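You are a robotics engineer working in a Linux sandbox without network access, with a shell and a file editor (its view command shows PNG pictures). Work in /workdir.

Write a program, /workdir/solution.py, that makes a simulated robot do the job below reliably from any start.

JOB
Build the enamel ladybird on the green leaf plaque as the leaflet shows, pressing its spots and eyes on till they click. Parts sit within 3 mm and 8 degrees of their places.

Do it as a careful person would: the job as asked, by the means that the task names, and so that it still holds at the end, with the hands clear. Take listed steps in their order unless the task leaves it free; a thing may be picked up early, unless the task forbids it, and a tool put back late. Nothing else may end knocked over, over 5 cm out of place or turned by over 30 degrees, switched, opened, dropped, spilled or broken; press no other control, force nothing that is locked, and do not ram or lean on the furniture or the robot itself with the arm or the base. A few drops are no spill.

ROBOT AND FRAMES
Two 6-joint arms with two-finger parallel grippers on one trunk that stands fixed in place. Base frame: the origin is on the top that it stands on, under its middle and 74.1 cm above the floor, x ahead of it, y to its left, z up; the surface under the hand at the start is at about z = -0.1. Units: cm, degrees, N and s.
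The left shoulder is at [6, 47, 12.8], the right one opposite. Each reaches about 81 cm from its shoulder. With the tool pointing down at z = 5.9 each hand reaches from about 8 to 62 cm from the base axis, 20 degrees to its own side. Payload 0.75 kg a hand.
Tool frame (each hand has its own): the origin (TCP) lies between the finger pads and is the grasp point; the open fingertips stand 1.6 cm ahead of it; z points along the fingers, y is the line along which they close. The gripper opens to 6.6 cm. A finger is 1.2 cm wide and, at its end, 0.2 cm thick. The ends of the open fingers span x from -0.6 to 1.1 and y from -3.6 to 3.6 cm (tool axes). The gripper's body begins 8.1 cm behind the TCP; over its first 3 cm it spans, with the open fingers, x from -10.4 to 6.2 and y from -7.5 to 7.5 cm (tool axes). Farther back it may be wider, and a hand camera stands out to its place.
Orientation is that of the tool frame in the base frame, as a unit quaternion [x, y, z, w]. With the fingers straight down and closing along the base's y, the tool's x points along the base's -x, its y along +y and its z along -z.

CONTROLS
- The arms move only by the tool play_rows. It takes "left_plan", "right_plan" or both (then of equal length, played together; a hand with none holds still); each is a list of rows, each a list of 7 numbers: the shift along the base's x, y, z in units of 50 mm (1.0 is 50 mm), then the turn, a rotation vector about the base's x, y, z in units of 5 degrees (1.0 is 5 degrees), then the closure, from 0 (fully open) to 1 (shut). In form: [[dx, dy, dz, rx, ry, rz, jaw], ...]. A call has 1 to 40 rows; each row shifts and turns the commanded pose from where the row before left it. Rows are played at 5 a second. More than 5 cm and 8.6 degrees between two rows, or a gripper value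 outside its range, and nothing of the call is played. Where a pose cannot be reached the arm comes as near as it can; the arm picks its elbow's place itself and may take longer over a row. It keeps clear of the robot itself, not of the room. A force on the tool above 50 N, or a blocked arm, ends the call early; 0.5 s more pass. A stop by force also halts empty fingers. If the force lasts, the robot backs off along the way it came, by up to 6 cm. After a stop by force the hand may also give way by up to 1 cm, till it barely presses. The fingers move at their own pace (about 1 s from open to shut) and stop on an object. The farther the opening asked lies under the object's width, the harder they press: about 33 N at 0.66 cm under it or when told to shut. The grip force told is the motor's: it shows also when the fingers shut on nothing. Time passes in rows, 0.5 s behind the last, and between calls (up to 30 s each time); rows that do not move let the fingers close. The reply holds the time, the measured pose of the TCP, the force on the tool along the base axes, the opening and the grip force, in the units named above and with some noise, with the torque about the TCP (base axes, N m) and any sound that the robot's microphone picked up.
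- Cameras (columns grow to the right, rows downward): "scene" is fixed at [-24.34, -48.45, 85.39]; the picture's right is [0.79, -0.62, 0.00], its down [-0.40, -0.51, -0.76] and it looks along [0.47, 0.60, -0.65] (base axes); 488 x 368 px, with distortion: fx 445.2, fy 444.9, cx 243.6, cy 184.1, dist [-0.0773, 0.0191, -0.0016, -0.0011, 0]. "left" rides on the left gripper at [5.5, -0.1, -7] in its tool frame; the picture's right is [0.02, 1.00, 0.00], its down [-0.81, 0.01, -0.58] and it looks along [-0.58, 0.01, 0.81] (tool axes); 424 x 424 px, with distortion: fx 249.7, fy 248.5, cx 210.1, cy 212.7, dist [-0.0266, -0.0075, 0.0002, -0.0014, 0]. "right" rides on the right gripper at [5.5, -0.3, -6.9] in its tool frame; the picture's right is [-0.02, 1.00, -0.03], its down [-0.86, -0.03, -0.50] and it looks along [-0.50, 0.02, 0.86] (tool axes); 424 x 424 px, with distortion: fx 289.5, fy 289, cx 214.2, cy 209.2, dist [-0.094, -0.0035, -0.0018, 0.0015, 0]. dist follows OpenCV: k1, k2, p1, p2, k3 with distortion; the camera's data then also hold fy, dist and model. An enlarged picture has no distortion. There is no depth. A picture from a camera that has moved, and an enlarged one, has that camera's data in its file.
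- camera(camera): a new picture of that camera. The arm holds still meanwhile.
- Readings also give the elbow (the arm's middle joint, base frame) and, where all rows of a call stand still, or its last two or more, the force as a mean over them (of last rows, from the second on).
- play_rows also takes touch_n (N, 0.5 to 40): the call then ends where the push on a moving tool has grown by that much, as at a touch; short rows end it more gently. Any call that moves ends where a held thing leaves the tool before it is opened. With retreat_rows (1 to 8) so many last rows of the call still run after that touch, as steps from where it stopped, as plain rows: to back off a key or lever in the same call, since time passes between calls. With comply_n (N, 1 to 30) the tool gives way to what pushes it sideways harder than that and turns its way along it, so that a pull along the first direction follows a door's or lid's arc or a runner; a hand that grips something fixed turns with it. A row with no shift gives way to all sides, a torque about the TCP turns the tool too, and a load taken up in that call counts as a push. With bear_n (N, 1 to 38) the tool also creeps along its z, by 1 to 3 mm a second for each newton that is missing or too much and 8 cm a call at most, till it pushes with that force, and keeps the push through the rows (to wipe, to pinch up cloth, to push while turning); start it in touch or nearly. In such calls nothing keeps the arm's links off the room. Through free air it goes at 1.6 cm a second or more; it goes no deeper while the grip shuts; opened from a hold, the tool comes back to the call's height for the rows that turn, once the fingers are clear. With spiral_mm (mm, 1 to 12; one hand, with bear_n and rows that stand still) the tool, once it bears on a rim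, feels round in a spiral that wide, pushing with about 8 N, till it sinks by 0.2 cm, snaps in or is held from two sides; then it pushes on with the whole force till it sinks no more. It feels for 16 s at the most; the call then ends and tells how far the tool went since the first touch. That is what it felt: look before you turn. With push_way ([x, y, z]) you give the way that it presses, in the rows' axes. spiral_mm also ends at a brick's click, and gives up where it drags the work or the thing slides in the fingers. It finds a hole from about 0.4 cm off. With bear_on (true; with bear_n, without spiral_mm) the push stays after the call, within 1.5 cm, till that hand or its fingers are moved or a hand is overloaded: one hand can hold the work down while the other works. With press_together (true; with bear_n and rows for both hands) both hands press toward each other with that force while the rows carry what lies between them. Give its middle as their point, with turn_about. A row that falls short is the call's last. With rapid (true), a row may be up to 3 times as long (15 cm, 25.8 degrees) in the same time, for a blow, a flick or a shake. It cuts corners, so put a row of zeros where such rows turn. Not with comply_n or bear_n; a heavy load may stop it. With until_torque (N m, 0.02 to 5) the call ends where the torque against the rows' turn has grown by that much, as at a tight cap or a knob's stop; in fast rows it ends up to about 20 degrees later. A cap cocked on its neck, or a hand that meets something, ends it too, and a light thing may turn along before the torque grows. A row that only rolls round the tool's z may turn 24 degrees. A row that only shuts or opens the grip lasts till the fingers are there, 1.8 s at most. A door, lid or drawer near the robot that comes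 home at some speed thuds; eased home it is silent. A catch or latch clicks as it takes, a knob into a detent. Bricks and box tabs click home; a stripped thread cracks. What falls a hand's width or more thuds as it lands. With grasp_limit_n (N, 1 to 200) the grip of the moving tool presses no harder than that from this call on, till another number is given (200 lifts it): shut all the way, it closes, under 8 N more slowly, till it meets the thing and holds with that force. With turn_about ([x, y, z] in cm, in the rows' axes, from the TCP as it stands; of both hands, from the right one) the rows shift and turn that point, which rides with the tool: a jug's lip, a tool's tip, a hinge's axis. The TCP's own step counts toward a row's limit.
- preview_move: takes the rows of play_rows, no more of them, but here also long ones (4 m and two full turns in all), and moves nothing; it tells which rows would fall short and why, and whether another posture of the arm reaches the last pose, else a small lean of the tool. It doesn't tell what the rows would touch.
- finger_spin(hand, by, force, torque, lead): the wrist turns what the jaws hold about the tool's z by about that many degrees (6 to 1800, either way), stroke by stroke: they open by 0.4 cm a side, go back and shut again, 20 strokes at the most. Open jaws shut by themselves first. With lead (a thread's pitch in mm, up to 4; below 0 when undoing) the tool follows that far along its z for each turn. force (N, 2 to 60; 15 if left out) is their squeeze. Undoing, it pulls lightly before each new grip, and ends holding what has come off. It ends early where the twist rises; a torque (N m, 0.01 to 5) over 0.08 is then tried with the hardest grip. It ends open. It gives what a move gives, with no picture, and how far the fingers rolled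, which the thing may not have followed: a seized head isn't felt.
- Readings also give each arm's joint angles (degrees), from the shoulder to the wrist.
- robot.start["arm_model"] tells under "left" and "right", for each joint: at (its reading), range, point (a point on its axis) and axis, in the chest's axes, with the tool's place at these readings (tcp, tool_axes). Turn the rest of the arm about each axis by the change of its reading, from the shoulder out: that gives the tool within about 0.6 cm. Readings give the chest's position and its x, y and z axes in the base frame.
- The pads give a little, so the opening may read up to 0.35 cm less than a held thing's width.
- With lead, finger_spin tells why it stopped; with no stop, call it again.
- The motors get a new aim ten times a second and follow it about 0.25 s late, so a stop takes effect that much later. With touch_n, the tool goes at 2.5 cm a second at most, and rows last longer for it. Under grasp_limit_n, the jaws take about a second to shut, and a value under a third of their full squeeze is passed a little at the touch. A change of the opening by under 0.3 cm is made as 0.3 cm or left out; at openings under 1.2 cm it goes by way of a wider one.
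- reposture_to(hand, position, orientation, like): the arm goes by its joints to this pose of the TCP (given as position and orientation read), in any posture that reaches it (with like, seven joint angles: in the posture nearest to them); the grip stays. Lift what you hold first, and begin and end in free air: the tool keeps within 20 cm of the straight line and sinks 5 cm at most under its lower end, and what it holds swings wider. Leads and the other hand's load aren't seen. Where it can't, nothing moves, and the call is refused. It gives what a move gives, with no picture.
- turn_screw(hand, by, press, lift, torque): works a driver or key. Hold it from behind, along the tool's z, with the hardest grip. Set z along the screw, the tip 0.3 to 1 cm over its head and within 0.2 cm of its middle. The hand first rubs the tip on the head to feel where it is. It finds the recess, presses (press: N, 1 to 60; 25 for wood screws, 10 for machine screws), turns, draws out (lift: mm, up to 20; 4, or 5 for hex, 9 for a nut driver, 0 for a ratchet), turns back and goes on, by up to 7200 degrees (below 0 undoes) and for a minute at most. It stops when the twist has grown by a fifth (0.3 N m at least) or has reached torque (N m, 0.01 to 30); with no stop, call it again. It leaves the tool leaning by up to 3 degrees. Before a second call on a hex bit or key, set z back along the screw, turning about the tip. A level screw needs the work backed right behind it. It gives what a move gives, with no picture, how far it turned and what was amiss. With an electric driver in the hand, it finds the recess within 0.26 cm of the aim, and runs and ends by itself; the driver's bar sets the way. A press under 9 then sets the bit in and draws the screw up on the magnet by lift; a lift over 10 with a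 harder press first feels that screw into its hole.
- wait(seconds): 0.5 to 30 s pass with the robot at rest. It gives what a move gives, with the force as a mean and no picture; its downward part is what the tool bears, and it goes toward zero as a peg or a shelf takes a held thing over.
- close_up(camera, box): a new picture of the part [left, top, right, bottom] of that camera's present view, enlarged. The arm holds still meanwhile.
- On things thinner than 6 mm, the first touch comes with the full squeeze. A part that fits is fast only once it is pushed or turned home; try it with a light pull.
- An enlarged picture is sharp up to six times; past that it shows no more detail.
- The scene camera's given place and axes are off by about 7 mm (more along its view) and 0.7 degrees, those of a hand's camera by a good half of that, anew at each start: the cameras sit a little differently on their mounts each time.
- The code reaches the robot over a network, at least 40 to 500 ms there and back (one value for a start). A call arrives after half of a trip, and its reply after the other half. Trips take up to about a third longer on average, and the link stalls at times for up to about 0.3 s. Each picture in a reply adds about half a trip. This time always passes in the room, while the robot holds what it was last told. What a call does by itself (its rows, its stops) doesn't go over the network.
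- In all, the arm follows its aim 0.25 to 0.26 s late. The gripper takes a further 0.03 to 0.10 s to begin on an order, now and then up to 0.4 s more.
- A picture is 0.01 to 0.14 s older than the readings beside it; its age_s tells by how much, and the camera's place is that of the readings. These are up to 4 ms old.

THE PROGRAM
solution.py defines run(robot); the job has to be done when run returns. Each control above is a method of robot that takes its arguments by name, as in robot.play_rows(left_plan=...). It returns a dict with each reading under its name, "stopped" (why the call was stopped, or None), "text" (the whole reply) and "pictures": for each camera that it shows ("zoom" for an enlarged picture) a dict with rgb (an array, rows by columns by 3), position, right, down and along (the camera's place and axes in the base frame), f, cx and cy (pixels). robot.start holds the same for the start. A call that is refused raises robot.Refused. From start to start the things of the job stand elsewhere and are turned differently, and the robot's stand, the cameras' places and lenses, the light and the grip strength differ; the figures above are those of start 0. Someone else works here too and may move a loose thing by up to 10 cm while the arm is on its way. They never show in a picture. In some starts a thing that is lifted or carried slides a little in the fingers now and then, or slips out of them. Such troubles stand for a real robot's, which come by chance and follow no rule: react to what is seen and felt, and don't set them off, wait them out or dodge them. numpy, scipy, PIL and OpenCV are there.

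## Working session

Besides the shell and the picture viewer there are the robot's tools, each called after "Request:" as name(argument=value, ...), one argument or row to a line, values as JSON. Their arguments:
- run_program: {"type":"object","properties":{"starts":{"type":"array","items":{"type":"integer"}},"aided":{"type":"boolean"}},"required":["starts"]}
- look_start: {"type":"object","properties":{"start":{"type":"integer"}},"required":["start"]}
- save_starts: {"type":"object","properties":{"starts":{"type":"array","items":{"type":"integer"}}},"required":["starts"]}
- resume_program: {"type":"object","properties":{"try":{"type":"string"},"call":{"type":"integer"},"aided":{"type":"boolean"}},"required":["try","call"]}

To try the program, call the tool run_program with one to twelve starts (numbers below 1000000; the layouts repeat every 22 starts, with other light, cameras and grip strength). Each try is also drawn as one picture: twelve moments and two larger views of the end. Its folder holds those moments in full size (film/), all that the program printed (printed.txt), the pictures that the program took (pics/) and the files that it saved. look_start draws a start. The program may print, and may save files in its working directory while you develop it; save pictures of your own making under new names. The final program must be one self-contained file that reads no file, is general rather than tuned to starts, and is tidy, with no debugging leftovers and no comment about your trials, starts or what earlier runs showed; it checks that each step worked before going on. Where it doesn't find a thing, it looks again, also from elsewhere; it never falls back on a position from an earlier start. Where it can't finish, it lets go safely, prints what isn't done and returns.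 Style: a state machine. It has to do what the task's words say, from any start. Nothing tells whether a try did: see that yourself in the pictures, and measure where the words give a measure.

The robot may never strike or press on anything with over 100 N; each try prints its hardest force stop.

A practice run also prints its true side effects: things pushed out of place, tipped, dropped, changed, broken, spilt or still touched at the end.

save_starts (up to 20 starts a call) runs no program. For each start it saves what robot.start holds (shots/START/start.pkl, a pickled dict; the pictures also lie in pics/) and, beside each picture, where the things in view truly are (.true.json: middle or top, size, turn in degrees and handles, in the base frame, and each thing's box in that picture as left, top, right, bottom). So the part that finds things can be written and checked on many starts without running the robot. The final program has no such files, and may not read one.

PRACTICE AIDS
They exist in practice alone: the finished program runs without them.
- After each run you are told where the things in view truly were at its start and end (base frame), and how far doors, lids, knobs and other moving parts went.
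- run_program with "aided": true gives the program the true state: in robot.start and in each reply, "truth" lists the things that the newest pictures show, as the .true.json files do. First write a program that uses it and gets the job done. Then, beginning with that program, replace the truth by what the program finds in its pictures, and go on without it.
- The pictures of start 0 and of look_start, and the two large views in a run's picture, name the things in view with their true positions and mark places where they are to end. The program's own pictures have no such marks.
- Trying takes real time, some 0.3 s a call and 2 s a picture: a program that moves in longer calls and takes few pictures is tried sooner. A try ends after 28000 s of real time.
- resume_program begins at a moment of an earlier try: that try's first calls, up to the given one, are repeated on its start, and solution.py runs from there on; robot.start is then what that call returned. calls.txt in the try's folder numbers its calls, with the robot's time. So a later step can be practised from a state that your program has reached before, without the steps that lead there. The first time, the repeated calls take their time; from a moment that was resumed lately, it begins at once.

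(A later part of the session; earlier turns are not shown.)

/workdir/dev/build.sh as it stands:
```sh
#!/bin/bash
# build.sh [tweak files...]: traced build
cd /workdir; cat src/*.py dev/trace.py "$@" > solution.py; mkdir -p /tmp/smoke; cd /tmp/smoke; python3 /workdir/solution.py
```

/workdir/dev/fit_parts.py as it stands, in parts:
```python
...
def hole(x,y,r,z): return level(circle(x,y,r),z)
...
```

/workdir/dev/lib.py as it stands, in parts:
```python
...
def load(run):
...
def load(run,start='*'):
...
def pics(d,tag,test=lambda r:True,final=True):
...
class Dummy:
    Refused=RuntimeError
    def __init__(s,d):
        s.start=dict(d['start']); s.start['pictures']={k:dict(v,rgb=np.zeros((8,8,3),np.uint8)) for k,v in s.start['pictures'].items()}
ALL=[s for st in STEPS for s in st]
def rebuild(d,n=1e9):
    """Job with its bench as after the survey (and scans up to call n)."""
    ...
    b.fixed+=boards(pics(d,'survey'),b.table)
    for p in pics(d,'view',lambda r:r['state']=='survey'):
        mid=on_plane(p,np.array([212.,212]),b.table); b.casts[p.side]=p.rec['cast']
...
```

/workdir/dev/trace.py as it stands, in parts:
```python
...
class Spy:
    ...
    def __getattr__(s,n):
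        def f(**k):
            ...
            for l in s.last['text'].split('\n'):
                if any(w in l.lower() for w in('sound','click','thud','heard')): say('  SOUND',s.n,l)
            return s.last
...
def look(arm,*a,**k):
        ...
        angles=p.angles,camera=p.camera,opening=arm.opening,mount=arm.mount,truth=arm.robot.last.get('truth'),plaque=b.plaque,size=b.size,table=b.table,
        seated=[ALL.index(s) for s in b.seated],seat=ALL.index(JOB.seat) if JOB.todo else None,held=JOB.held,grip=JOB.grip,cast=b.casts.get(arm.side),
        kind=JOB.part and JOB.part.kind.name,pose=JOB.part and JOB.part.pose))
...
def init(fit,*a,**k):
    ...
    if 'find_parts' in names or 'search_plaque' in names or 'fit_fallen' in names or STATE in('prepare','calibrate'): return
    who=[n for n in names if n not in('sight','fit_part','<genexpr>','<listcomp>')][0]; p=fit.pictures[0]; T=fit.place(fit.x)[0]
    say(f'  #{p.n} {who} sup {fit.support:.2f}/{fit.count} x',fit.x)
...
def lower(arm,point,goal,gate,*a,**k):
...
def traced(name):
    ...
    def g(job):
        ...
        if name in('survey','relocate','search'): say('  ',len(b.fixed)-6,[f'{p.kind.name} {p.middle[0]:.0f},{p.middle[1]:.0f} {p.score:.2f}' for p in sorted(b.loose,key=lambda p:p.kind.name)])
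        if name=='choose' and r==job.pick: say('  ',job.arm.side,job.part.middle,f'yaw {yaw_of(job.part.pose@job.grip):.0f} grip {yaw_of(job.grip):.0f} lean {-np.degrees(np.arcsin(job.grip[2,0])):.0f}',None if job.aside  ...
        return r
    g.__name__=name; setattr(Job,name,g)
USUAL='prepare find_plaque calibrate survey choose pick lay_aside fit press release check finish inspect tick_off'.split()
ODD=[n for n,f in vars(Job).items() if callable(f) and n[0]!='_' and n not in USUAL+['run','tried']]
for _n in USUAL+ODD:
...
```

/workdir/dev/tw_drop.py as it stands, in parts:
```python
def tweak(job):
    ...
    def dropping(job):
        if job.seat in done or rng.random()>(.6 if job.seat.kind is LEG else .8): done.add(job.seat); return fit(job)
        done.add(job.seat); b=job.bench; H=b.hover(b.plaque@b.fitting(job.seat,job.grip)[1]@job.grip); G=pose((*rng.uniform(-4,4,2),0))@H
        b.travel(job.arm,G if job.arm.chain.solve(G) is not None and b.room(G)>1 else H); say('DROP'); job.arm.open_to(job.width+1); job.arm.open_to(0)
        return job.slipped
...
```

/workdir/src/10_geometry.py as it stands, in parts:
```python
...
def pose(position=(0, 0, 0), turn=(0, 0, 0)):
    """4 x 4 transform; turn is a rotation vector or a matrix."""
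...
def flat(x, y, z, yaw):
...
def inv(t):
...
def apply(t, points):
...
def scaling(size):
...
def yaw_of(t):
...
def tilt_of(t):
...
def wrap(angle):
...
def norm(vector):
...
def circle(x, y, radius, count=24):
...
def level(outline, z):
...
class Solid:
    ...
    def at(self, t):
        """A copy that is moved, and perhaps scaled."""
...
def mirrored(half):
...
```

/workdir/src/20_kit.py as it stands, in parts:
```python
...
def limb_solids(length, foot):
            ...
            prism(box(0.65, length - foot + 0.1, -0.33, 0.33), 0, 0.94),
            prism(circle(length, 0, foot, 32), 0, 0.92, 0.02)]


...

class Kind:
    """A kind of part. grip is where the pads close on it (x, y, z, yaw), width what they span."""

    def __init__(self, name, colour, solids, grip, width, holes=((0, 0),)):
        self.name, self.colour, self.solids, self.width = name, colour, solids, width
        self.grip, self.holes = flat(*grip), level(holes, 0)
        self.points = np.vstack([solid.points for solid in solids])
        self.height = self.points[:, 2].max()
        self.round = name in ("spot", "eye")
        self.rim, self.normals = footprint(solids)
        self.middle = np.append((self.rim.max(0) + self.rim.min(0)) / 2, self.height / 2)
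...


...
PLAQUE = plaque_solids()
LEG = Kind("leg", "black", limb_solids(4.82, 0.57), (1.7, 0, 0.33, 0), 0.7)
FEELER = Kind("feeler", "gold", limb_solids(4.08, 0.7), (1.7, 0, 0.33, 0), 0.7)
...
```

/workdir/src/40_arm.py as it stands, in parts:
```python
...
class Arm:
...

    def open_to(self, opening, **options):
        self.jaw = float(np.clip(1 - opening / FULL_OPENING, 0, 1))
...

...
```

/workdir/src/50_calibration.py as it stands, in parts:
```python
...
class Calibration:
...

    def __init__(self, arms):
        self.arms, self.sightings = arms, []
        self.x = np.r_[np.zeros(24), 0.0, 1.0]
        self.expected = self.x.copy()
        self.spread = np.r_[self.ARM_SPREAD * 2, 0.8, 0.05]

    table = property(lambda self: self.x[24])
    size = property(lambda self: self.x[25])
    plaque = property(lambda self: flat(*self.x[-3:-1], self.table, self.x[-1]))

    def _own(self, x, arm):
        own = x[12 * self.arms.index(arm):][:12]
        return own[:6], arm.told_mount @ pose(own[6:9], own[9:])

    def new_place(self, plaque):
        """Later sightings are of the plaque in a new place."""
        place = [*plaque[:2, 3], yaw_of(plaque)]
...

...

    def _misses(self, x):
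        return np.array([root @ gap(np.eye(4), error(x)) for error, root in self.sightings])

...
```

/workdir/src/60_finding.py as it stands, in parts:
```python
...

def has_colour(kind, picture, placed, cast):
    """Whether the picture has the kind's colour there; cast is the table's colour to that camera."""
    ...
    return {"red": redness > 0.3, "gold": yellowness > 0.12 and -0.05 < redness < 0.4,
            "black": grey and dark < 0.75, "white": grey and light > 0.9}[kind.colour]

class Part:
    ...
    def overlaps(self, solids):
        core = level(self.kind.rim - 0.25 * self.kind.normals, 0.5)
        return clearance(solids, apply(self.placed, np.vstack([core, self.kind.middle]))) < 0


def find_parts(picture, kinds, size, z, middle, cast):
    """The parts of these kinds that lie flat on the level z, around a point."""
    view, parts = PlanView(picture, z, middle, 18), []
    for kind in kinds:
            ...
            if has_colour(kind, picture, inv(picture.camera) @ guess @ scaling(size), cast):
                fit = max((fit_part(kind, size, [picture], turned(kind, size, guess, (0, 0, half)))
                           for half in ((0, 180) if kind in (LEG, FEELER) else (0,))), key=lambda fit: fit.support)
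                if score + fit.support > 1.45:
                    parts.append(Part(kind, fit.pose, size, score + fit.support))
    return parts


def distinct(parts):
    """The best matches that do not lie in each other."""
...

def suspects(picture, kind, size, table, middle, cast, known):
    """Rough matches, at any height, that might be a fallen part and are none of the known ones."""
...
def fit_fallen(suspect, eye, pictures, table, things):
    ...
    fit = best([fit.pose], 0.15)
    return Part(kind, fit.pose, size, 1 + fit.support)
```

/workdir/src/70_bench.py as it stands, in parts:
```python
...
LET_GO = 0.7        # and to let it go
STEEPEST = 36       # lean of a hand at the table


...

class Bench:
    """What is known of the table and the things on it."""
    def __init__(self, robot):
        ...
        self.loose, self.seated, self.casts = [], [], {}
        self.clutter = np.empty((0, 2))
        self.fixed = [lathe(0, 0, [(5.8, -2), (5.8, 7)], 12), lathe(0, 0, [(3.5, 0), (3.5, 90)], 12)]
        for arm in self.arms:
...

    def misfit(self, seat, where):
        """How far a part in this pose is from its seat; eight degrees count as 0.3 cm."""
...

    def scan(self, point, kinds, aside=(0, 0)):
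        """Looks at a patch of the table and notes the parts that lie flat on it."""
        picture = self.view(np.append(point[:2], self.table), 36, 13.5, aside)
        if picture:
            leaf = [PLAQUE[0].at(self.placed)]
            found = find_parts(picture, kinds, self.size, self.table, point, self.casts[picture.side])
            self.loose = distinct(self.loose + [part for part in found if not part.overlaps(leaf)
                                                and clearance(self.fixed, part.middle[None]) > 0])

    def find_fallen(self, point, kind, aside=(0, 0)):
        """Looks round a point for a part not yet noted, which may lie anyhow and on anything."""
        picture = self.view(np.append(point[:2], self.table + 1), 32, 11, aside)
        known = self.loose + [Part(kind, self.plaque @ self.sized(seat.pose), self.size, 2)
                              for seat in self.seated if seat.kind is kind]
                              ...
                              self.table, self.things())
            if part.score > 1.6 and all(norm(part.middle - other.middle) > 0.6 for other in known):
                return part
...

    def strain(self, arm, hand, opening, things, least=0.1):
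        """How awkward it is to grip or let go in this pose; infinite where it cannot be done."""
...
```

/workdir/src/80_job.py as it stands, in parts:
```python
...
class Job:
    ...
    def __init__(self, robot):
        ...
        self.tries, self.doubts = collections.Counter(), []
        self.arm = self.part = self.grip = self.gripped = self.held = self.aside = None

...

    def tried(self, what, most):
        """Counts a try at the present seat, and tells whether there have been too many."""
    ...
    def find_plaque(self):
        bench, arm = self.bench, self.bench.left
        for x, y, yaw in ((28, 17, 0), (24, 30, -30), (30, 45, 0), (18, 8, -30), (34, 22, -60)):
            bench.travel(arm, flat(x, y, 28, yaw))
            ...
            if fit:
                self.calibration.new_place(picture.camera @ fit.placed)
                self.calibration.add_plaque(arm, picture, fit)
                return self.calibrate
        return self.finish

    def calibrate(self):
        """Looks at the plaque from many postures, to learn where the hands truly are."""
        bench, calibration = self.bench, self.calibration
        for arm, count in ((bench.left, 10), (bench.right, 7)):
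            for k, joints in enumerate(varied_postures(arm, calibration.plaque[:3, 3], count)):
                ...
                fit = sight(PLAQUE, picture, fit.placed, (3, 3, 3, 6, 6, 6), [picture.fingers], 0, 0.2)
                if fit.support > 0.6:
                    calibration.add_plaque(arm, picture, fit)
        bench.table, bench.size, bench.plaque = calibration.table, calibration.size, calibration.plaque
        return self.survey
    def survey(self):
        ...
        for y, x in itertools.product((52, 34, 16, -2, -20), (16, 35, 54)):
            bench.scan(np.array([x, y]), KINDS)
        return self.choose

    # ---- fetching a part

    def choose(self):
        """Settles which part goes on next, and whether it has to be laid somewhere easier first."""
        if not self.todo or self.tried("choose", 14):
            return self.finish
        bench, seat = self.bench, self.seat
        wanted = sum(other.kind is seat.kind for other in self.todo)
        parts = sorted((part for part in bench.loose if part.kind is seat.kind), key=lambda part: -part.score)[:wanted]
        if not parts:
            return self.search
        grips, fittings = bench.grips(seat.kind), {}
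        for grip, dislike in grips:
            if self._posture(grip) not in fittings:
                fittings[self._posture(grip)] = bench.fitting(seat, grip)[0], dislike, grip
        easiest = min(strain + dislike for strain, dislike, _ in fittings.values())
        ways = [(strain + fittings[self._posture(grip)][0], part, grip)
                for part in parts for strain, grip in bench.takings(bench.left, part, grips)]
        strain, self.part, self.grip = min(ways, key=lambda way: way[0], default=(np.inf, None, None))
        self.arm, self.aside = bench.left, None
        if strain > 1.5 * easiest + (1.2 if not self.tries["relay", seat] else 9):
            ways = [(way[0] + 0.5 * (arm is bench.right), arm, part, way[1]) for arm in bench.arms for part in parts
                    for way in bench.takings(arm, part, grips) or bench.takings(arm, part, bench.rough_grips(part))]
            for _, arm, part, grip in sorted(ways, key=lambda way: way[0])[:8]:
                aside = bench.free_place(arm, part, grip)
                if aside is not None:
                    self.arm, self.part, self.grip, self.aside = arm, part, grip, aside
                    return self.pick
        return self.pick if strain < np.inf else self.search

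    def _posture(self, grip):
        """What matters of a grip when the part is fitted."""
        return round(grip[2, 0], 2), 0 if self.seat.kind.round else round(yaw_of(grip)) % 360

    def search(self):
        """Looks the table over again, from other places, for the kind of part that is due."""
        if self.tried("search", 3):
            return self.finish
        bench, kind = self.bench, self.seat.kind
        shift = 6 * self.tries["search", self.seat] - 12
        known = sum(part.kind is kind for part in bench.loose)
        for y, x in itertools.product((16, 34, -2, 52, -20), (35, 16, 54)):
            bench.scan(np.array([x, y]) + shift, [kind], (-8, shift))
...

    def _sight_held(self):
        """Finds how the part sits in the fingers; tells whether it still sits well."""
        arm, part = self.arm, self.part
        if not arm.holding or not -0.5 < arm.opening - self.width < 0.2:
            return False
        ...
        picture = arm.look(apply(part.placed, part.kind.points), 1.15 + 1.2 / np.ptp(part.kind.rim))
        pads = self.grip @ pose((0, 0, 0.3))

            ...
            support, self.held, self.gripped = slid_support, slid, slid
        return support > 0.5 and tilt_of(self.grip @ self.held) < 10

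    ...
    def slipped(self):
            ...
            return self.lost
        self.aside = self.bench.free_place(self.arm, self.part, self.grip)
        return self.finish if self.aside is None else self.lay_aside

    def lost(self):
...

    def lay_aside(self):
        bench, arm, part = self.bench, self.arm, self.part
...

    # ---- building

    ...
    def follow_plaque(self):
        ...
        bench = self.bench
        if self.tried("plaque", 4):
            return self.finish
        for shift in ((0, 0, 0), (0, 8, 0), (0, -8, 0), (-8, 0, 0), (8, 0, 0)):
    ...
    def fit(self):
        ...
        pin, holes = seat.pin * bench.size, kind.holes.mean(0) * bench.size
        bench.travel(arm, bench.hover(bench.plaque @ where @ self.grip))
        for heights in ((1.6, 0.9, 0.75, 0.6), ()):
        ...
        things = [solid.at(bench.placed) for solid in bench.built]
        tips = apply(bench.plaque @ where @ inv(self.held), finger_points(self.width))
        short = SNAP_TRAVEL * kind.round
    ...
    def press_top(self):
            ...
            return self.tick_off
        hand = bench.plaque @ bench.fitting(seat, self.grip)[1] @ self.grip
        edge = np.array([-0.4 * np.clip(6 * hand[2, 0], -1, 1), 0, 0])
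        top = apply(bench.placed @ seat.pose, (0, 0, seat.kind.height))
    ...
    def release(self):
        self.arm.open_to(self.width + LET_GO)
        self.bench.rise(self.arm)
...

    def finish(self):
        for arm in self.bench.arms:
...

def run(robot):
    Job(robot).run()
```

View /workdir/view/m.png

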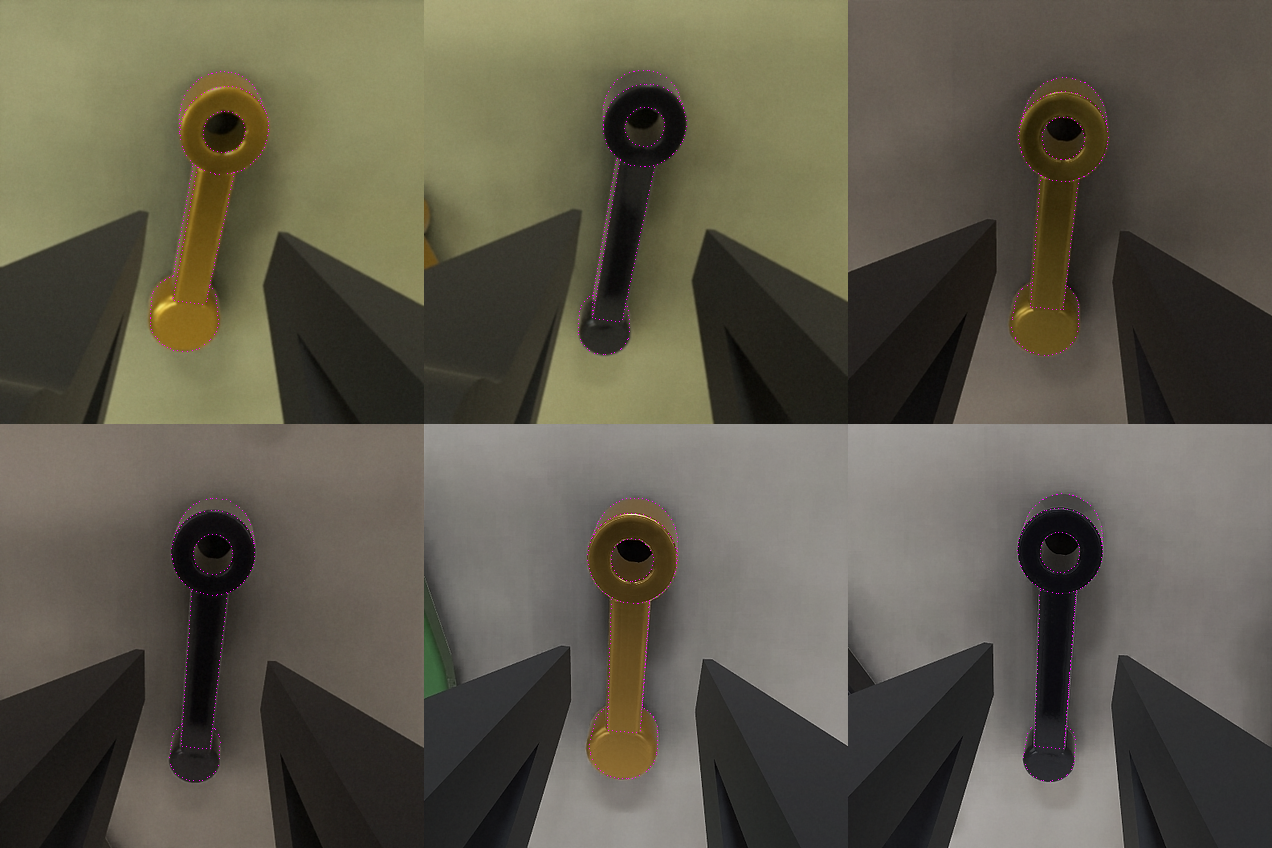

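```bash
cd /workdir && cat dev/ed.py && cp -r src dev/src_018 && python3 - <<'E'
import re
def sub(f,a,b):
    p=f'/workdir/src/{f}'; s=open(p).read(); assert s.count(a)==1,(f,a,s.count(a)); open(p,'w').write(s.replace(a,b))
def between(f,a,b,new):
    p=f'/workdir/src/{f}'; s=open(p).read(); i=s.index(a); j=s.index(b,i) if b else len(s); open(p,'w').write(s[:i]+new+s[j:])

sub('20_kit.py','''            prism(circle(length, 0, foot, 32), 0, 0.92, 0.02)]''','''            lathe(length, 0, [(foot, 0), (foot, 0.75), (foot - 0.06, 0.9), (foot - 0.2, 0.99)], 32)]''')
between('20_kit.py','class Kind:','        self.points = np.vstack([solid','''class Kind:
    """A kind of part. pinches are where the pads can close on it (x, y, yaw, width), the best first."""

    def __init__(self, name, colour, solids, pinches, tip_height, holes=((0, 0),)):
        self.name, self.colour, self.solids = name, colour, solids
        self.pinches, self.tip_height, self.holes = pinches, tip_height, level(holes, 0)
''')
sub('20_kit.py','''        self.round = name in ("spot", "eye")
''','''        self.round, self.limb = name in ("spot", "eye"), name in ("leg", "feeler")
''')
between('20_kit.py','LEG = Kind(','KINDS = ','''LEG = Kind("leg", "black", limb_solids(4.82, 0.58),
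           [(1.7, 0, 0, 0.7), (2.5, 0, 0, 0.7), (3.4, 0, 0, 0.7), (0, 0, 0, 1.48), (4.82, 0, 0, 1.16)], 0.33)
FEELER = Kind("feeler", "gold", limb_solids(4.08, 0.71),
              [(1.7, 0, 0, 0.7), (2.6, 0, 0, 0.7), (0, 0, 0, 1.48), (4.08, 0, 0, 1.42)], 0.33)
LEFT_WING = Kind("left wing case", "red", wing_solids(1), [(x, 2.83, 0, 5.5) for x in (-2.41, -1.4, -3.4)], 0.42,
                 mirrored(WING_PINS)[:3])
RIGHT_WING = Kind("right wing case", "red", wing_solids(-1), [(x, -2.83, 0, 5.5) for x in (-2.41, -1.4, -3.4)], 0.42,
                  mirrored(WING_PINS)[3:])
COLLAR = Kind("collar", "white", collar_solids(), [(3.09, y, 90, 1.9) for y in (0, 1.1, -1.1, 2.2, -2.2)], 0.55,
              mirrored([COLLAR_PIN]))
HEAD = Kind("head", "black", head_solids(), [(6.1, y, 90, 3.77) for y in (0, 0.5, -0.5)], 0.4, mirrored([HEAD_PIN]))
SPOT = Kind("spot", "black", spot_solids(), [(0, 0, 0, 1.96)], 0.3)
EYE = Kind("eye", "white", eye_solids(), [(0, 0, 0, 1.58)], 0.3)
''')

sub('40_arm.py','''    def open_to(self''','''    def reaches(self, target, above):
        """Asks the robot, where the arm has to fold up tightly, whether it can come down on a pose."""
        if self.chain.stretch(target) > 28:
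            return True
        route = self.chain.route(self.joints, self.chain.solve(above))
        aims = route[:-1:4] + [route[-1], self.chain.solve(target)]
        tools = [raised(self.chain.forward(joints - self.offsets), -0.4 * (joints is aims[-1])) @ HAND_TO_TOOL
                 for joints in aims]
        rows = [(gap(a, b) / 5).tolist() + [self.jaw] for a, b in zip(tools, tools[1:])]
        reply = self.robot.preview_move(**{self.side + "_plan": rows})
        return not re.search(rf"fall short: [^(]*\\b{len(rows)}\\b", reply["text"])

    def open_to(self''')

between('60_finding.py','def distinct(parts):','def suspects(','')
sub('60_finding.py','''                fit = max((fit_part(kind, size, [picture], turned(kind, size, guess, (0, 0, half)))
                           for half in ((0, 180) if kind in (LEG, FEELER) else (0,))), key=lambda fit: fit.support)
                if score + fit.support > 1.45:
                    parts.append(Part(kind, fit.pose, size, score + fit.support))
    return parts''','''                fit = fit_either_way(kind, size, picture, guess)
                if score + fit.support > 1.33:
                    parts.append(Part(kind, fit.pose, size, score + fit.support))
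    return sorted(parts, key=lambda part: 0.2 * part.kind.round - part.score)''')
sub('60_finding.py','''"""The parts of these kinds that lie flat on the level z, around a point."""''','''"""What looks like parts of these kinds, lying flat on the level z around a point; the best first."""''')
sub('60_finding.py','''def has_colour(''','''def fit_either_way(kind, size, picture, guess, slack=0.0):
    """Fits a part that lies flat; of a leg or a feeler, it also finds which end has the hole."""
    return max((fit_part(kind, size, [picture], turned(kind, size, guess, (0, 0, half)), slack=slack)
                for half in (0, 180)[:1 + kind.limb]), key=lambda fit: fit.support)


def has_colour(''')
sub('60_finding.py','''"black": grey and dark < 0.75,''','''"black": grey and (dark < 0.75 or kind is HEAD),''')
sub('60_finding.py','''        return clearance(solids, apply(self.placed, np.vstack([core, self.kind.middle]))) < 0
''','''        return clearance(solids, apply(self.placed, np.vstack([core, self.kind.middle]))) < 0

    def clashes(self, other):
        return (norm(other.middle - self.middle) < other.kind.radius + self.kind.radius
                and (self.overlaps(other.solids) or other.overlaps(self.solids)))
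''')

sub('70_bench.py','''STEEPEST = 36       # lean of a hand at the table
''','')
sub('70_bench.py','''class Bench:''','''class Grip:
    """The hand's pose on a part, what the pads span there, and how much that is disliked.

    The fingers may come down askew, and turn the part as they shut.
    """

    def __init__(self, where, width, dislike, spare=ROOMY, skew=0):
        self.pose, self.width, self.dislike, self.skew = where, width, dislike, skew
        self.opening = min(width + spare, FULL_OPENING)

    def on(self, where):
        return moved(where @ self.pose, np.array([0, 0, 0, 0, 0, self.skew]))


class Bench:''')
sub('70_bench.py','''        self.clutter = np.empty((0, 2))
''','''        self.clutter = np.empty((0, 2))     # where something unknown has borne a part
        self.barred = []                    # poses that a hand did not get down to
''')
sub('70_bench.py','''    def misfit(self''','''    def on_plaque(self, part):
        rim = apply(inv(self.placed) @ part.placed, level(part.kind.rim, 0.5))
        return PLAQUE[0].distance(level(rim[:, :2], 0.5)).min() < -0.3

    def misfit(self''')
between('70_bench.py','    def scan(self','    def find_fallen','''    def scan(self, point, kinds, aside=(0, 0)):
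        """Looks at a patch of the table, and notes the parts on it that stand a closer look."""
        picture = self.view(np.append(point[:2], self.table), 36, 13.5, aside)
        for part in find_parts(picture, kinds, self.size, self.table, point, self.casts[picture.side]) if picture else ():
            if self.on_plaque(part) or clearance(self.fixed, part.middle[None]) < 0 or any(map(part.clashes, self.loose)):
                continue
            close = self.view(part.middle, 24, part.kind.radius + 1.5, (-10, 0))
            fit = close and fit_either_way(part.kind, self.size, close, part.pose, 0.8)
            if fit and fit.support > 0.6:
                self.loose.append(Part(part.kind, fit.pose, self.size, fit.support))

''')
sub('70_bench.py','''self.sized(seat.pose), self.size, 2)''','''self.sized(seat.pose), self.size, 1)''')
sub('70_bench.py','''part.score > 1.6''','''part.score > 0.6''')
sub('60_finding.py','''size, 1 + fit.support)''','''size, fit.support)''')
between('70_bench.py','    def strain(self',None,'''    def strain(self, arm, hand, opening, things):
        """How awkward it is to grip or let go in this pose; infinite where it cannot be done."""
        fingers, gripper = apply(hand, finger_points(opening)), apply(hand, GRIPPER)
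        stretch = arm.chain.stretch(hand)
        if stretch > FULL_STRETCH or any(norm(gap(hand, other) / [1, 1, 1, 20, 20, 20]) < 1 for other in self.barred):
            return np.inf
        tips = clearance(things, fingers, 0.5)
        body = min(clearance(self.fixed + things, gripper, 3), gripper[:, 2].min() - self.table,
                   clearance(self.fixed, apply(self.hover(hand), GRIPPER), 3)) if tips > 0.1 else 0
        joints = arm.chain.solve(hand) if body > 0.8 else None
        if joints is None or arm.chain.solve(self.hover(hand)) is None:
            return np.inf
        return (0.4 * max(stretch - 52, 0) + 0.15 * max(24 - stretch, 0) + 0.06 * tilt_of(hand)
                + 0.05 * max(35 - joints[4], 0) + 0.2 * max(abs(joints[5]) - 158, 0) + 3 - body + 6 * (0.5 - tips))

    def fitting(self, seat, grip):
        """The easiest way to bring a part so gripped to its seat: (strain, its pose on the plaque)."""
        things = [solid.at(self.placed) for other in self.seated if other.kind.round for solid in other.solids]
        ways = []
        for turn in range(0, 360, 30 if seat.kind.round else 360):
            where = self.sized(seat.pose) @ flat(0, 0, 0, turn)
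            hand = self.plaque @ where @ grip.pose
            ways.append((self.strain(self.left, hand, grip.width + LET_GO, things)
                         + abs(wrap(yaw_of(hand) + 30)) / 400, where))
        return min(ways, key=lambda way: way[0])

    def grips(self, seat):
        """The grips with which a part can be brought to this seat, the easiest first."""
        kind, grips = seat.kind, []
        x, y, yaw, width = kind.pinches[0]
        for lean, turn in itertools.product((0, 12, -12, 24, -24), range(0, 360, 30 if kind.round else 180)):
            pads = self.sized(flat(x, y, kind.tip_height, yaw + turn)) @ pose((0, 0, 0.25 + 0.004 * abs(lean)), (0, lean, 0))
            grip = Grip(pads @ pose((0, 0, -0.25)), width * self.size, 1.0 * (kind.limb and turn > 0))
            if turn == 0 or not kind.round:
                strain = self.fitting(seat, grip)[0]
            grip.dislike += strain
            grips += [grip] * bool(strain < np.inf)
        return sorted(grips, key=lambda grip: grip.dislike)

    def rough_grips(self, part):
        """Grips good enough to fetch a part from an awkward place, whichever way it lies."""
        kind, pinches = part.kind, []
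        for x, y, yaw, width in kind.pinches:
            middle = self.sized(flat(x, y, 0.5, yaw))
            if kind.round:
                middle = middle @ flat(0, 0, 0, np.degrees(np.arctan2(part.pose[2, 1], part.pose[2, 0])))
            else:
                pinches.append((middle @ pose(turn=(90, 0, 0)), kind.height))
            pinches += [(middle @ flat(0, 0, 0, turn), width) for turn in range(0, 180, 30 if kind.round else 180)]
        for (middle, width), half, lean, spare, skew in itertools.product(
                pinches, (0, 180), (0, 18, -18, 38, -38), (ROOMY, 0.7), (0, 25, -25) if kind.limb else (0,)):
            up = (part.pose @ middle @ flat(0, 0, 0, half))[2, :3]
            if abs(up[1]) < 0.6 and (spare == ROOMY or not skew):
                lean += np.degrees(np.arctan2(up[0], up[2]))
                hand = part.pose @ middle @ flat(0, 0, 0, half) @ pose(turn=(0, lean, 0)) @ pose((0, 0, -0.2))
                low = apply(hand, finger_points(width * self.size + spare))[:, 2].min() - self.table
                for lift in (lift for lift in (0, 0.2, 0.4) if low + lift > 0.15):
                    where = inv(part.pose) @ raised(hand, lift)
                    yield Grip(where, width * self.size, 2 + 6 * lift + 2 * (spare < ROOMY) + abs(skew) / 25
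                               + norm(middle[:3, 3] - self.size * kind.middle) / 2 + max(tilt_of(where) - 40, 0) / 6,
                               spare, skew)

    def takings(self, arms, parts, grips):
        """The ways to take one of these parts: (strain, arm, part, grip), the easiest first."""
        ways = []
        for part in parts:
            things = [solid for solid in self.things(part) if solid.distance(part.middle[None])[0] < 18]
            ways += [(grip.dislike + self.strain(arm, grip.on(part.pose), grip.opening, things)
                      + 0.5 * (arm is self.right), arm, part, grip) for grip in grips(part) for arm in arms]
        for strain, arm, part, grip in sorted(ways, key=lambda way: way[0]):
            if strain < np.inf and arm.reaches(grip.on(part.pose), self.hover(grip.on(part.pose))):
                yield strain, arm, part, grip

    def lying(self, part, grip):
        """How a part so gripped is laid on the table: as near upright as the hand can lean."""
        axis = np.cross(grip.pose[:3, 2], (0, 0, 1))
        lowest = np.vstack([self.size * part.kind.points, apply(grip.pose, finger_points(grip.opening))])
        for steepest in (48, 45, 42, 39):
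            where = pose(turn=axis / (norm(axis) + 1e-9) * max(tilt_of(grip.pose) - steepest, 0))
            where = where @ pose(-self.size * part.kind.middle)
            where = raised(where, self.table - apply(where, lowest)[:, 2].min())
            if apply(where @ grip.pose, GRIPPER)[:, 2].min() > self.table + 0.9:
                break
        return where

    def free_place(self, arm, part, grip, grips):
        """The hand's pose for laying a part where the left arm can take it with one of the grips; or None."""
        kind, things, lying = part.kind, self.things(part), self.lying(part, grip)
        low = [solid for solid in things if solid.points[:, 2].min() < self.table + 0.5]
        spots = sorted(itertools.product(np.arange(12, 48, 2.0), np.arange(-8, 44, 2.0)),
                       key=lambda xy: max(abs(norm(xy - each.chain.shoulder[:2]) - 36) for each in (arm, self.left)))
        best, enough = (np.inf, None), 0.3
        for (x, y), turn in itertools.product(spots, (0, -30, 30, -60, 60, -90, 90, -135, 135, 180)):
            yaw = turn - yaw_of(lying @ grip.pose)
            hand = flat(x, y, 0, yaw) @ lying @ grip.pose
            upright = flat(x, y, self.table, 0 if kind.round else yaw) @ pose(-self.size * kind.middle * [1, 1, 0])
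            rim = apply(upright @ scaling(self.size), level(kind.rim[::3], 0.6))
            if arm.chain.stretch(hand) > FULL_STRETCH or clearance(low, rim, 2.2) < 2.2 \\
                    or (norm(self.clutter[:, None] - rim[:, :2]) < 3).any():
                continue
            strain = self.strain(arm, hand, grip.opening, things) / 2
            if strain < best[0]:
                strain += min((self.strain(self.left, other.on(upright), other.opening, []) + other.dislike
                               - grips[0].dislike for other in grips[:6]), default=0)
                best = min(best, (strain, hand), key=lambda way: way[0])
            enough += 0.01
            if best[0] < enough:
                break
        return best[1]
''')
E
```

```text
def sub(path,a,b):
    s=open(path).read(); assert s.count(a)==1,(path,s.count(a),a); open(path,'w').write(s.replace(a,b))
def between(path,a,b,new):
    s=open(path).read(); i=s.index(a); j=s.index(b,i+1) if b else len(s); open(path,'w').write(s[:i]+new+s[j:])
```

```bash
cd /workdir && cat > dev/ed.py <<'E'
def sub(f,a,b,n=1):
    p=f if '/' in f else f'/workdir/src/{f}'; s=open(p).read(); assert s.count(a)==n or (n==0 and a in s),(f,a,s.count(a)); open(p,'w').write(s.replace(a,b))
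def between(f,a,b,new):
    p=f if '/' in f else f'/workdir/src/{f}'; s=open(p).read(); i=s.index(a); j=s.index(b,i+1) if b else len(s); open(p,'w').write(s[:i]+new+s[j:])
E
cd dev && python3 - <<'E'
from ed import *
J='80_job.py'
between(J,'        self.arm = self.part = self.grip','    def tried(','''        self.arm = self.bench.left          # the arm at work, with its part and its grip on that
        self.part = self.grip = None
        self.gripped = self.held = None     # the part's pose in the hand: as it was gripped, and as last seen
        self.taken = self.aside = None      # the hand's poses where it took the part, and where it is to lay it

    def run(self):
        state = self.prepare
        while state:
            try:
                state = state()
            except (Hindered, self.robot.Refused) as trouble:
                print("Trouble:", trouble)
                state = self.after_trouble(state)

    def after_trouble(self, state):
        if state in (self.give_up, self.finish):
            return self.finish if state == self.give_up else self.report
        if self.tried("trouble", 3):
            return self.give_up
        if self.part is None:
            return state
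        return self.slipped if self.arm.holding else self.choose

    @property
    def seat(self):
        return self.todo[0] if self.todo else None

    @property
    def missing(self):
        return [kind for kind in KINDS if self.bench.count(kind) < sum(seat.kind is kind for seat in self.todo)]

''')
sub(J,'''                return self.calibrate
        return self.finish''','''                return self.calibrate
        return self.give_up''')
sub(J,'''        bench, arm = self.bench, self.bench.left
        for x, y, yaw''','''        bench, arm = self.bench, self.bench.left
        for x, y, yaw''')
sub(J,'''                self.calibration.new_place(picture.camera @ fit.placed)''','''                self.calibration.begin(picture.camera @ fit.placed)''')
sub(J,'''        bench, calibration = self.bench, self.calibration
''','''        bench, calibration, views = self.bench, self.calibration, 0
''')
sub(J,'''                if fit.support > 0.6:
                    calibration.add_plaque(arm, picture, fit)
''','''                views += 1
                if fit.support > 0.6:
                    calibration.add_plaque(arm, picture, fit)
        if calibration.agreeing < views - 1 and not self.tried("calibrate", 2):
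            return self.find_plaque
''')
sub(J,'''            bench.scan(np.array([x, y]), KINDS)
        return self.choose
''','''            bench.scan(np.array([x, y]), KINDS)
        return self.search if self.missing else self.choose
''')
between(J,'    def choose(self):','    def _sight_held','''    def choose(self):
        """Settles which part goes on next, and whether it has to be laid somewhere easier first."""
        if not self.todo:
            return self.finish
        if self.tried("choose", 20):
            return self.give_up
        bench, seat = self.bench, self.seat
        wanted = sum(other.kind is seat.kind for other in self.todo)
        parts = sorted((part for part in bench.loose if part.kind is seat.kind), key=lambda part: -part.score)
        parts = [part for part in parts if bench.on_plaque(part)] or parts[:wanted]
        grips = bench.grips(seat)
        if not grips:
            return self.follow_plaque
        way, self.aside = next(bench.takings([bench.left], parts, lambda part: grips), None), None
        if way is None or way[0] > 1.5 * grips[0].dislike + (9 if self.tries["relay", seat] else 1.2):
            level_grips = [Grip(grip.pose, grip.width, 0) for grip in grips]
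            for relay in itertools.chain(itertools.islice(bench.takings(bench.arms, parts, lambda part: level_grips), 4),
                                         itertools.islice(bench.takings(bench.arms, parts, bench.rough_grips), 12)):
                self.aside = bench.free_place(*relay[1:], grips)
                if self.aside is not None:
                    way = relay
                    break
        if way is None:
            return self.search
        _, self.arm, self.part, self.grip = way
        return self.pick

    def search(self):
        """Looks the table over again, from other places, for the parts that are missing."""
        if self.tried("search", 3):
            return self.give_up
        bench, kinds = self.bench, self.missing or [self.seat.kind]
        shift = (-9, 0, 6)[self.tries["search", self.seat] - 1]
        bench.loose = [part for part in bench.loose if self.missing or part.kind not in kinds]
        for y, x in itertools.product((-2, 16, 34, 52, -20), (35, 16, 54)):
            if self.missing:
                bench.scan(np.array([x, y]) + shift, kinds, (-8, shift))
        return self.choose

    def _sight_loose(self, slack):
        """Looks at the part from where the hand is; tells how far off it lay, infinite if it is gone."""
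        part, arm = self.part, self.arm
        picture = arm.look(apply(part.placed, part.kind.points), 1.2 + (0.8 + 2 * slack) / np.ptp(part.kind.rim))
        fit = fit_part(part.kind, part.size, [picture], part.pose, self.bench.things(part), slack=slack, blur=0.15)
        if fit.support < 0.5:
            return np.inf
        before, part.pose = part.middle, fit.pose
        return norm(part.middle - before)

    def _spans(self):
        """Whether the fingers stand as far apart as the part is wide."""
        return self.arm.holding and -0.5 < self.arm.opening - self.grip.width < 0.2

    def pick(self):
        bench, arm, part, grip = self.bench, self.arm, self.part, self.grip
        bench.travel(arm, bench.hover(grip.on(part.pose)))
        arm.open_to(grip.opening)
        off = self._sight_loose(1.0)
        if off > 0.6:
            return self.relocate if off == np.inf else self.choose
        for height in (2.8, 2.0):
            arm.slide(raised(grip.on(part.pose), height), 0.7 if height > 2 else 0.2)
        if self._sight_loose(0.4) > 0.6:
            return self.relocate
        arm.lower(np.zeros(3), grip.on(part.pose)[:3, 3], 1.0, 0.12)
        arm.ease()
        if self._sight_loose(0.3) > 0.4:
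            return self.relocate
        self.taken = grip.on(part.pose)
        miss = gap(self.taken, arm.hand)[:3]
        if miss[2] < 0.2:
            arm.open_to(0)
        if not self._spans():
            bench.barred.append(self.taken)
            arm.open_to(grip.opening)
            return self.relocate
        miss[2] = gap(self.taken, arm.hand)[2]
        self.held = self.gripped = pose(-arm.hand[:3, :3].T @ miss * [1, 0, 1]) @ inv(grip.pose)
        bench.loose.remove(part)
        bench.rise(arm)
        if not arm.holding:
            return self.lost
        return self.fit if self.aside is None else self.lay_aside

''')
sub(J,'''        if not arm.holding or not -0.5 < arm.opening - self.width < 0.2:''','''        if not self._spans():''')
sub(J,'pads = self.grip @ pose','pads = self.grip.pose @ pose')
sub(J,'tilt_of(self.grip @ self.held)','tilt_of(self.grip.pose @ self.held)')
sub(J,'''        self.aside = self.bench.free_place(self.arm, self.part, self.grip)
        return self.finish if self.aside is None else self.lay_aside
''','''        self._find_room()
        return self.lay_aside

    def _find_room(self):
        place = self.bench.free_place(self.arm, self.part, self.grip, self.bench.grips(self.seat))
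        self.aside = self.taken if place is None else place
''')
between(J,'    def lay_aside(self):','    # ---- building','''    def _set_aside(self):
        """Lowers the part at the place aside; tells how far above the table something bore it."""
        bench, arm = self.bench, self.arm
        bench.travel(arm, bench.hover(self.aside))
        for height in (2.5, 1.5):
            if arm.holding:
                arm.slide(raised(self.aside, height), 0.7 if height > 2 else 0.2)
        points = np.vstack([apply(self.held, bench.size * self.part.kind.points), finger_points(self.grip.opening)])
        return arm.set_down(apply(arm.hand, points)[:, 2].min() - bench.table) if arm.holding else 0

    def lay_aside(self):
        bench, arm, part = self.bench, self.arm, self.part
        height = self._set_aside()
        if not arm.holding:
            return self.lost
        part.pose = arm.hand @ self.held
        if height > 0.6 and not self.tried("clutter", 2):
            bench.clutter = np.vstack([bench.clutter, part.middle[:2]])
            bench.rise(arm)
            return self.slipped
        arm.open_to(self.grip.opening)
        bench.rise(arm)
        self.tries["relay", self.seat] += 1
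        if tilt_of(part.pose) > 12:
            return self.find_fallen
        part.pose, part.score = flat(*part.pose[:2, 3], bench.table, yaw_of(part.pose)), 1.0
        bench.loose.append(part)
        return self.choose

''')
sub(J,'''        if self.tried("plaque", 4):
            return self.finish''','''        if self.tried("plaque", 4):
            return self.give_up''')
sub(J,'bench.hover(bench.plaque @ where @ self.grip))','bench.hover(bench.plaque @ where @ self.grip.pose))')
sub(J,'finger_points(self.width))','finger_points(self.grip.width))')
sub(J,'bench.fitting(seat, self.grip)[1] @ self.grip\n','bench.fitting(seat, self.grip)[1] @ self.grip.pose\n')
sub(J,'self.width + LET_GO','self.grip.width + LET_GO')
between(J,'    def finish(self):','def run(robot)','''    # ---- ending

    def give_up(self):
        """Lays down what is still in the fingers."""
        if self.arm.holding:
            self._find_room()
            self._set_aside()
            self.arm.open_to(self.grip.opening)
        return self.finish

    def finish(self):
        for arm in self.bench.arms:
            self.bench.park(arm)
        return self.report

    def report(self):
        for name, count in collections.Counter(seat.kind.name for seat in self.todo).items():
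            print(f"Not done: {count} x {name} still to be fitted.")
        for doubt in self.doubts:
            print(f"Not sure: {doubt}.")


''')
C='50_calibration.py'
between(C,'    def __init__(self, arms):','    def _own(','''    def __init__(self, arms):
        self.arms, self.fingers, self.plaques = arms, [], []
        self.expected = np.r_[np.zeros(25), 1.0, 0, 0, 0]
        self.spread = np.r_[self.ARM_SPREAD * 2, 0.8, 0.05, 30, 30, 90]
        self.x = self.expected.copy()

    table = property(lambda self: self.x[24])
    size = property(lambda self: self.x[25])
    plaque = property(lambda self: flat(*self.x[26:28], self.table, self.x[28]))

    @property
    def agreeing(self):
        """How many sightings of the plaque bear the solution out."""
        return ((self._misses(self.x)[len(self.fingers):] ** 2).sum(1) < 150).sum()

''')
between(C,'    def new_place(','    def _misses','''    def begin(self, plaque):
        """Starts afresh with the plaque about here."""
        self.plaques = []
        self.expected[26:] = *plaque[:2, 3], yaw_of(plaque)
        self.x = self.expected.copy()

    def add_fingers(self, arm, fit):
        self._add(self.fingers, lambda x: self._own(x, arm)[1] @ fit.placed, fit)

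    def add_plaque(self, arm, picture, fit):
        seen = scaling(1 / norm(fit.placed[:3, 0])) @ fit.placed

        def error(x):
            offsets, mount = self._own(x, arm)
            plaque = flat(x[26], x[27], x[24], x[28]) @ scaling(x[25])
            return inv(plaque) @ arm.chain.forward(picture.angles + offsets) @ mount @ scaling(x[25]) @ seen

        self._add(self.plaques, error, fit)

    def _add(self, sightings, error, fit):
        floor = np.diag([0.015] * 3 + [0.03] * 3) ** 2
        sightings.append((error, np.linalg.cholesky(inv(inv(fit.information) + floor)).T))
        for tolerance in (1e4, 60, 25):
            misses = self._misses(self.x)
            rows = np.stack([(self._misses(self.x + step) - misses).ravel()
                             for step in np.eye(len(self.x)) * 1e-4], -1) / 1e-4
            weights = np.repeat(1 / (1 + (misses ** 2).sum(1) / tolerance), 6)
            prior = self.spread ** -2
            self.x = self.x - np.linalg.solve((rows.T * weights) @ rows + np.diag(prior),
                                              (rows.T * weights) @ misses.ravel() + prior * (self.x - self.expected))
        for arm in self.arms:
            arm.offsets, arm.mount = self._own(self.x, arm)

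''')
sub(C,'for error, root in self.sightings])','for error, root in self.fingers + self.plaques])')
T='/workdir/dev/trace.py'
sub(T,"f'yaw {yaw_of(job.part.pose@job.grip):.0f} grip {yaw_of(job.grip):.0f} lean {-np.degrees(np.arcsin(job.grip[2,0])):.0f}'","f'yaw {yaw_of(job.grip.on(job.part.pose)):.0f} grip {yaw_of(job.grip.pose):.0f} tilt {tilt_of(job.grip.pose):.0f} at {job.grip.pose[:3,3]} skew {job.grip.skew} open {job.grip.opening:.1f}'")
sub(T,"grip=JOB.grip,","grip=JOB.grip and JOB.grip.pose,loose=[(q.kind.name,q.pose,q.score) for q in b.loose],")
sub(T,"'fit_part','<genexpr>'","'fit_part','fit_either_way','<genexpr>'")
sub(T,"check finish inspect","check finish report inspect")
sub(T,"['run','tried']","['run','tried','after_trouble']")
between('/workdir/dev/lib.py',"    for p in pics(d,'view',lambda r:r['state']=='survey'):",None,'''    K={k.name:k for k in KINDS}
    if 'loose' in r: b.loose=[Part(K[k],w,b.size,s) for k,w,s in r['loose']]; return job
    for p in pics(d,'view',lambda r:r['state']=='survey'):
        mid=on_plane(p,np.array([212.,212]),b.table); b.casts[p.side]=p.rec['cast']
        for q in find_parts(p,KINDS,b.size,b.table,mid,p.rec['cast']):
            if not b.on_plaque(q) and clearance(b.fixed,q.middle[None])>0 and not any(map(q.clashes,b.loose)): b.loose.append(q)
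    return job
''')
sub('/workdir/dev/lib.py',"    Refused=RuntimeError\n","    Refused=RuntimeError\n    def preview_move(s,**k): return dict(text='')\n")
sub('/workdir/dev/tw_drop.py',"[1]@job.grip)","[1]@job.grip.pose)")
sub('/workdir/dev/tw_drop.py',"job.width+1","job.grip.width+1")
E
cat > t8.py <<'E'
from lib import *
for st in map(int,sys.argv[2:]):
    d=load(int(sys.argv[1]),st); job=rebuild(d,100); b=job.bench
    print(st,[f'{q.kind.name} {q.middle[0]:.0f},{q.middle[1]:.0f} {q.score:.2f}' for q in b.loose if q.score<1.6],len(b.loose)); out=''
    for k in range(45):
        t=time.time(); r=job.choose()
        if r!=job.pick: out+=r.__name__; break
        g=job.grip; p=job.part
        out+=f'{ALL.index(job.seat)}{job.arm.side[0]}({p.middle[0]:.0f},{p.middle[1]:.0f})t{tilt_of(g.pose):.0f}'+(f's{g.skew}' if g.skew else '')+(f'[{time.time()-t:.0f}s]' if time.time()-t>2 else '')
        if job.aside is None: b.loose.remove(p); job.tick_off(); out+=' '
        else: w=job.aside@inv(g.pose); p.pose=flat(*w[:2,3],b.table,yaw_of(w)); job.tries['relay',job.seat]+=1; out+='>'
    print(out)
E
time python3 t8.py 18 109 113 115
```

```text
109 ['spot 26,61 1.40', 'spot 27,67 1.34', 'leg 32,45 1.43', 'spot 39,66 1.55', 'leg 22,53 1.33', 'spot 21,41 1.48', 'leg 36,28 1.41', 'spot 47,26 1.51'] 24
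0l(36,41)t0 1l(37,34)t0 2l(32,45)t0 3l(36,28)t0 4l(41,44)t0 5l(60,33)t38>5l(20,14)t0 6l(51,32)t0>6l(14,12)t12 search
113 ['eye 25,50 1.37', 'leg 39,46 1.59', 'spot 41,65 1.45', 'spot 32,38 1.53', 'eye 25,-25 1.45', 'eye 55,-11 1.55'] 22
0l(45,36)t0 1l(39,41)t0 2l(37,31)t0 3l(39,46)t0 4l(52,27)t12>4l(14,12)t0 search
115 ['spot 22,61 1.50', 'eye 18,64 1.37', 'leg 49,47 1.55', 'leg 45,42 1.37'] 22
0l(34,39)t0 1l(35,34)t0 2l(49,47)t0 3l(35,44)t0 4l(45,42)t0 5l(47,35)t0 6l(36,28)t0 7l(48,30)t12 8r(25,-18)t0>8l(14,0)t0 9r(28,-9)t0>9l(14,0)t0 10r(45,-8)t0>10l(16,0)t0 11r(42,-25)t0>11l(16,0)t0 12l(11,24)t0 13l(24,34)t0 14l(12,31)t0 15r(36,-16)t0>15l(16,0)t0 16r(49,-7)t24>16l(16,-0)t0 17r(46,-3)t24>17l(16,-0)t0 18l(20,42)t12>18l(14,12)t0 19r(53,-16)t12>19l(16,0)t0 finish
real	0m26.542s
user	0m27.117s
sys	0m0.305s
```

```bash
cd /workdir && sed -i "s/for w in('sound','click','thud','heard')/for w in('sound','click','thud','heard','out of reach')/" dev/trace.py && dev/build.sh
```

```text
(no output)
```

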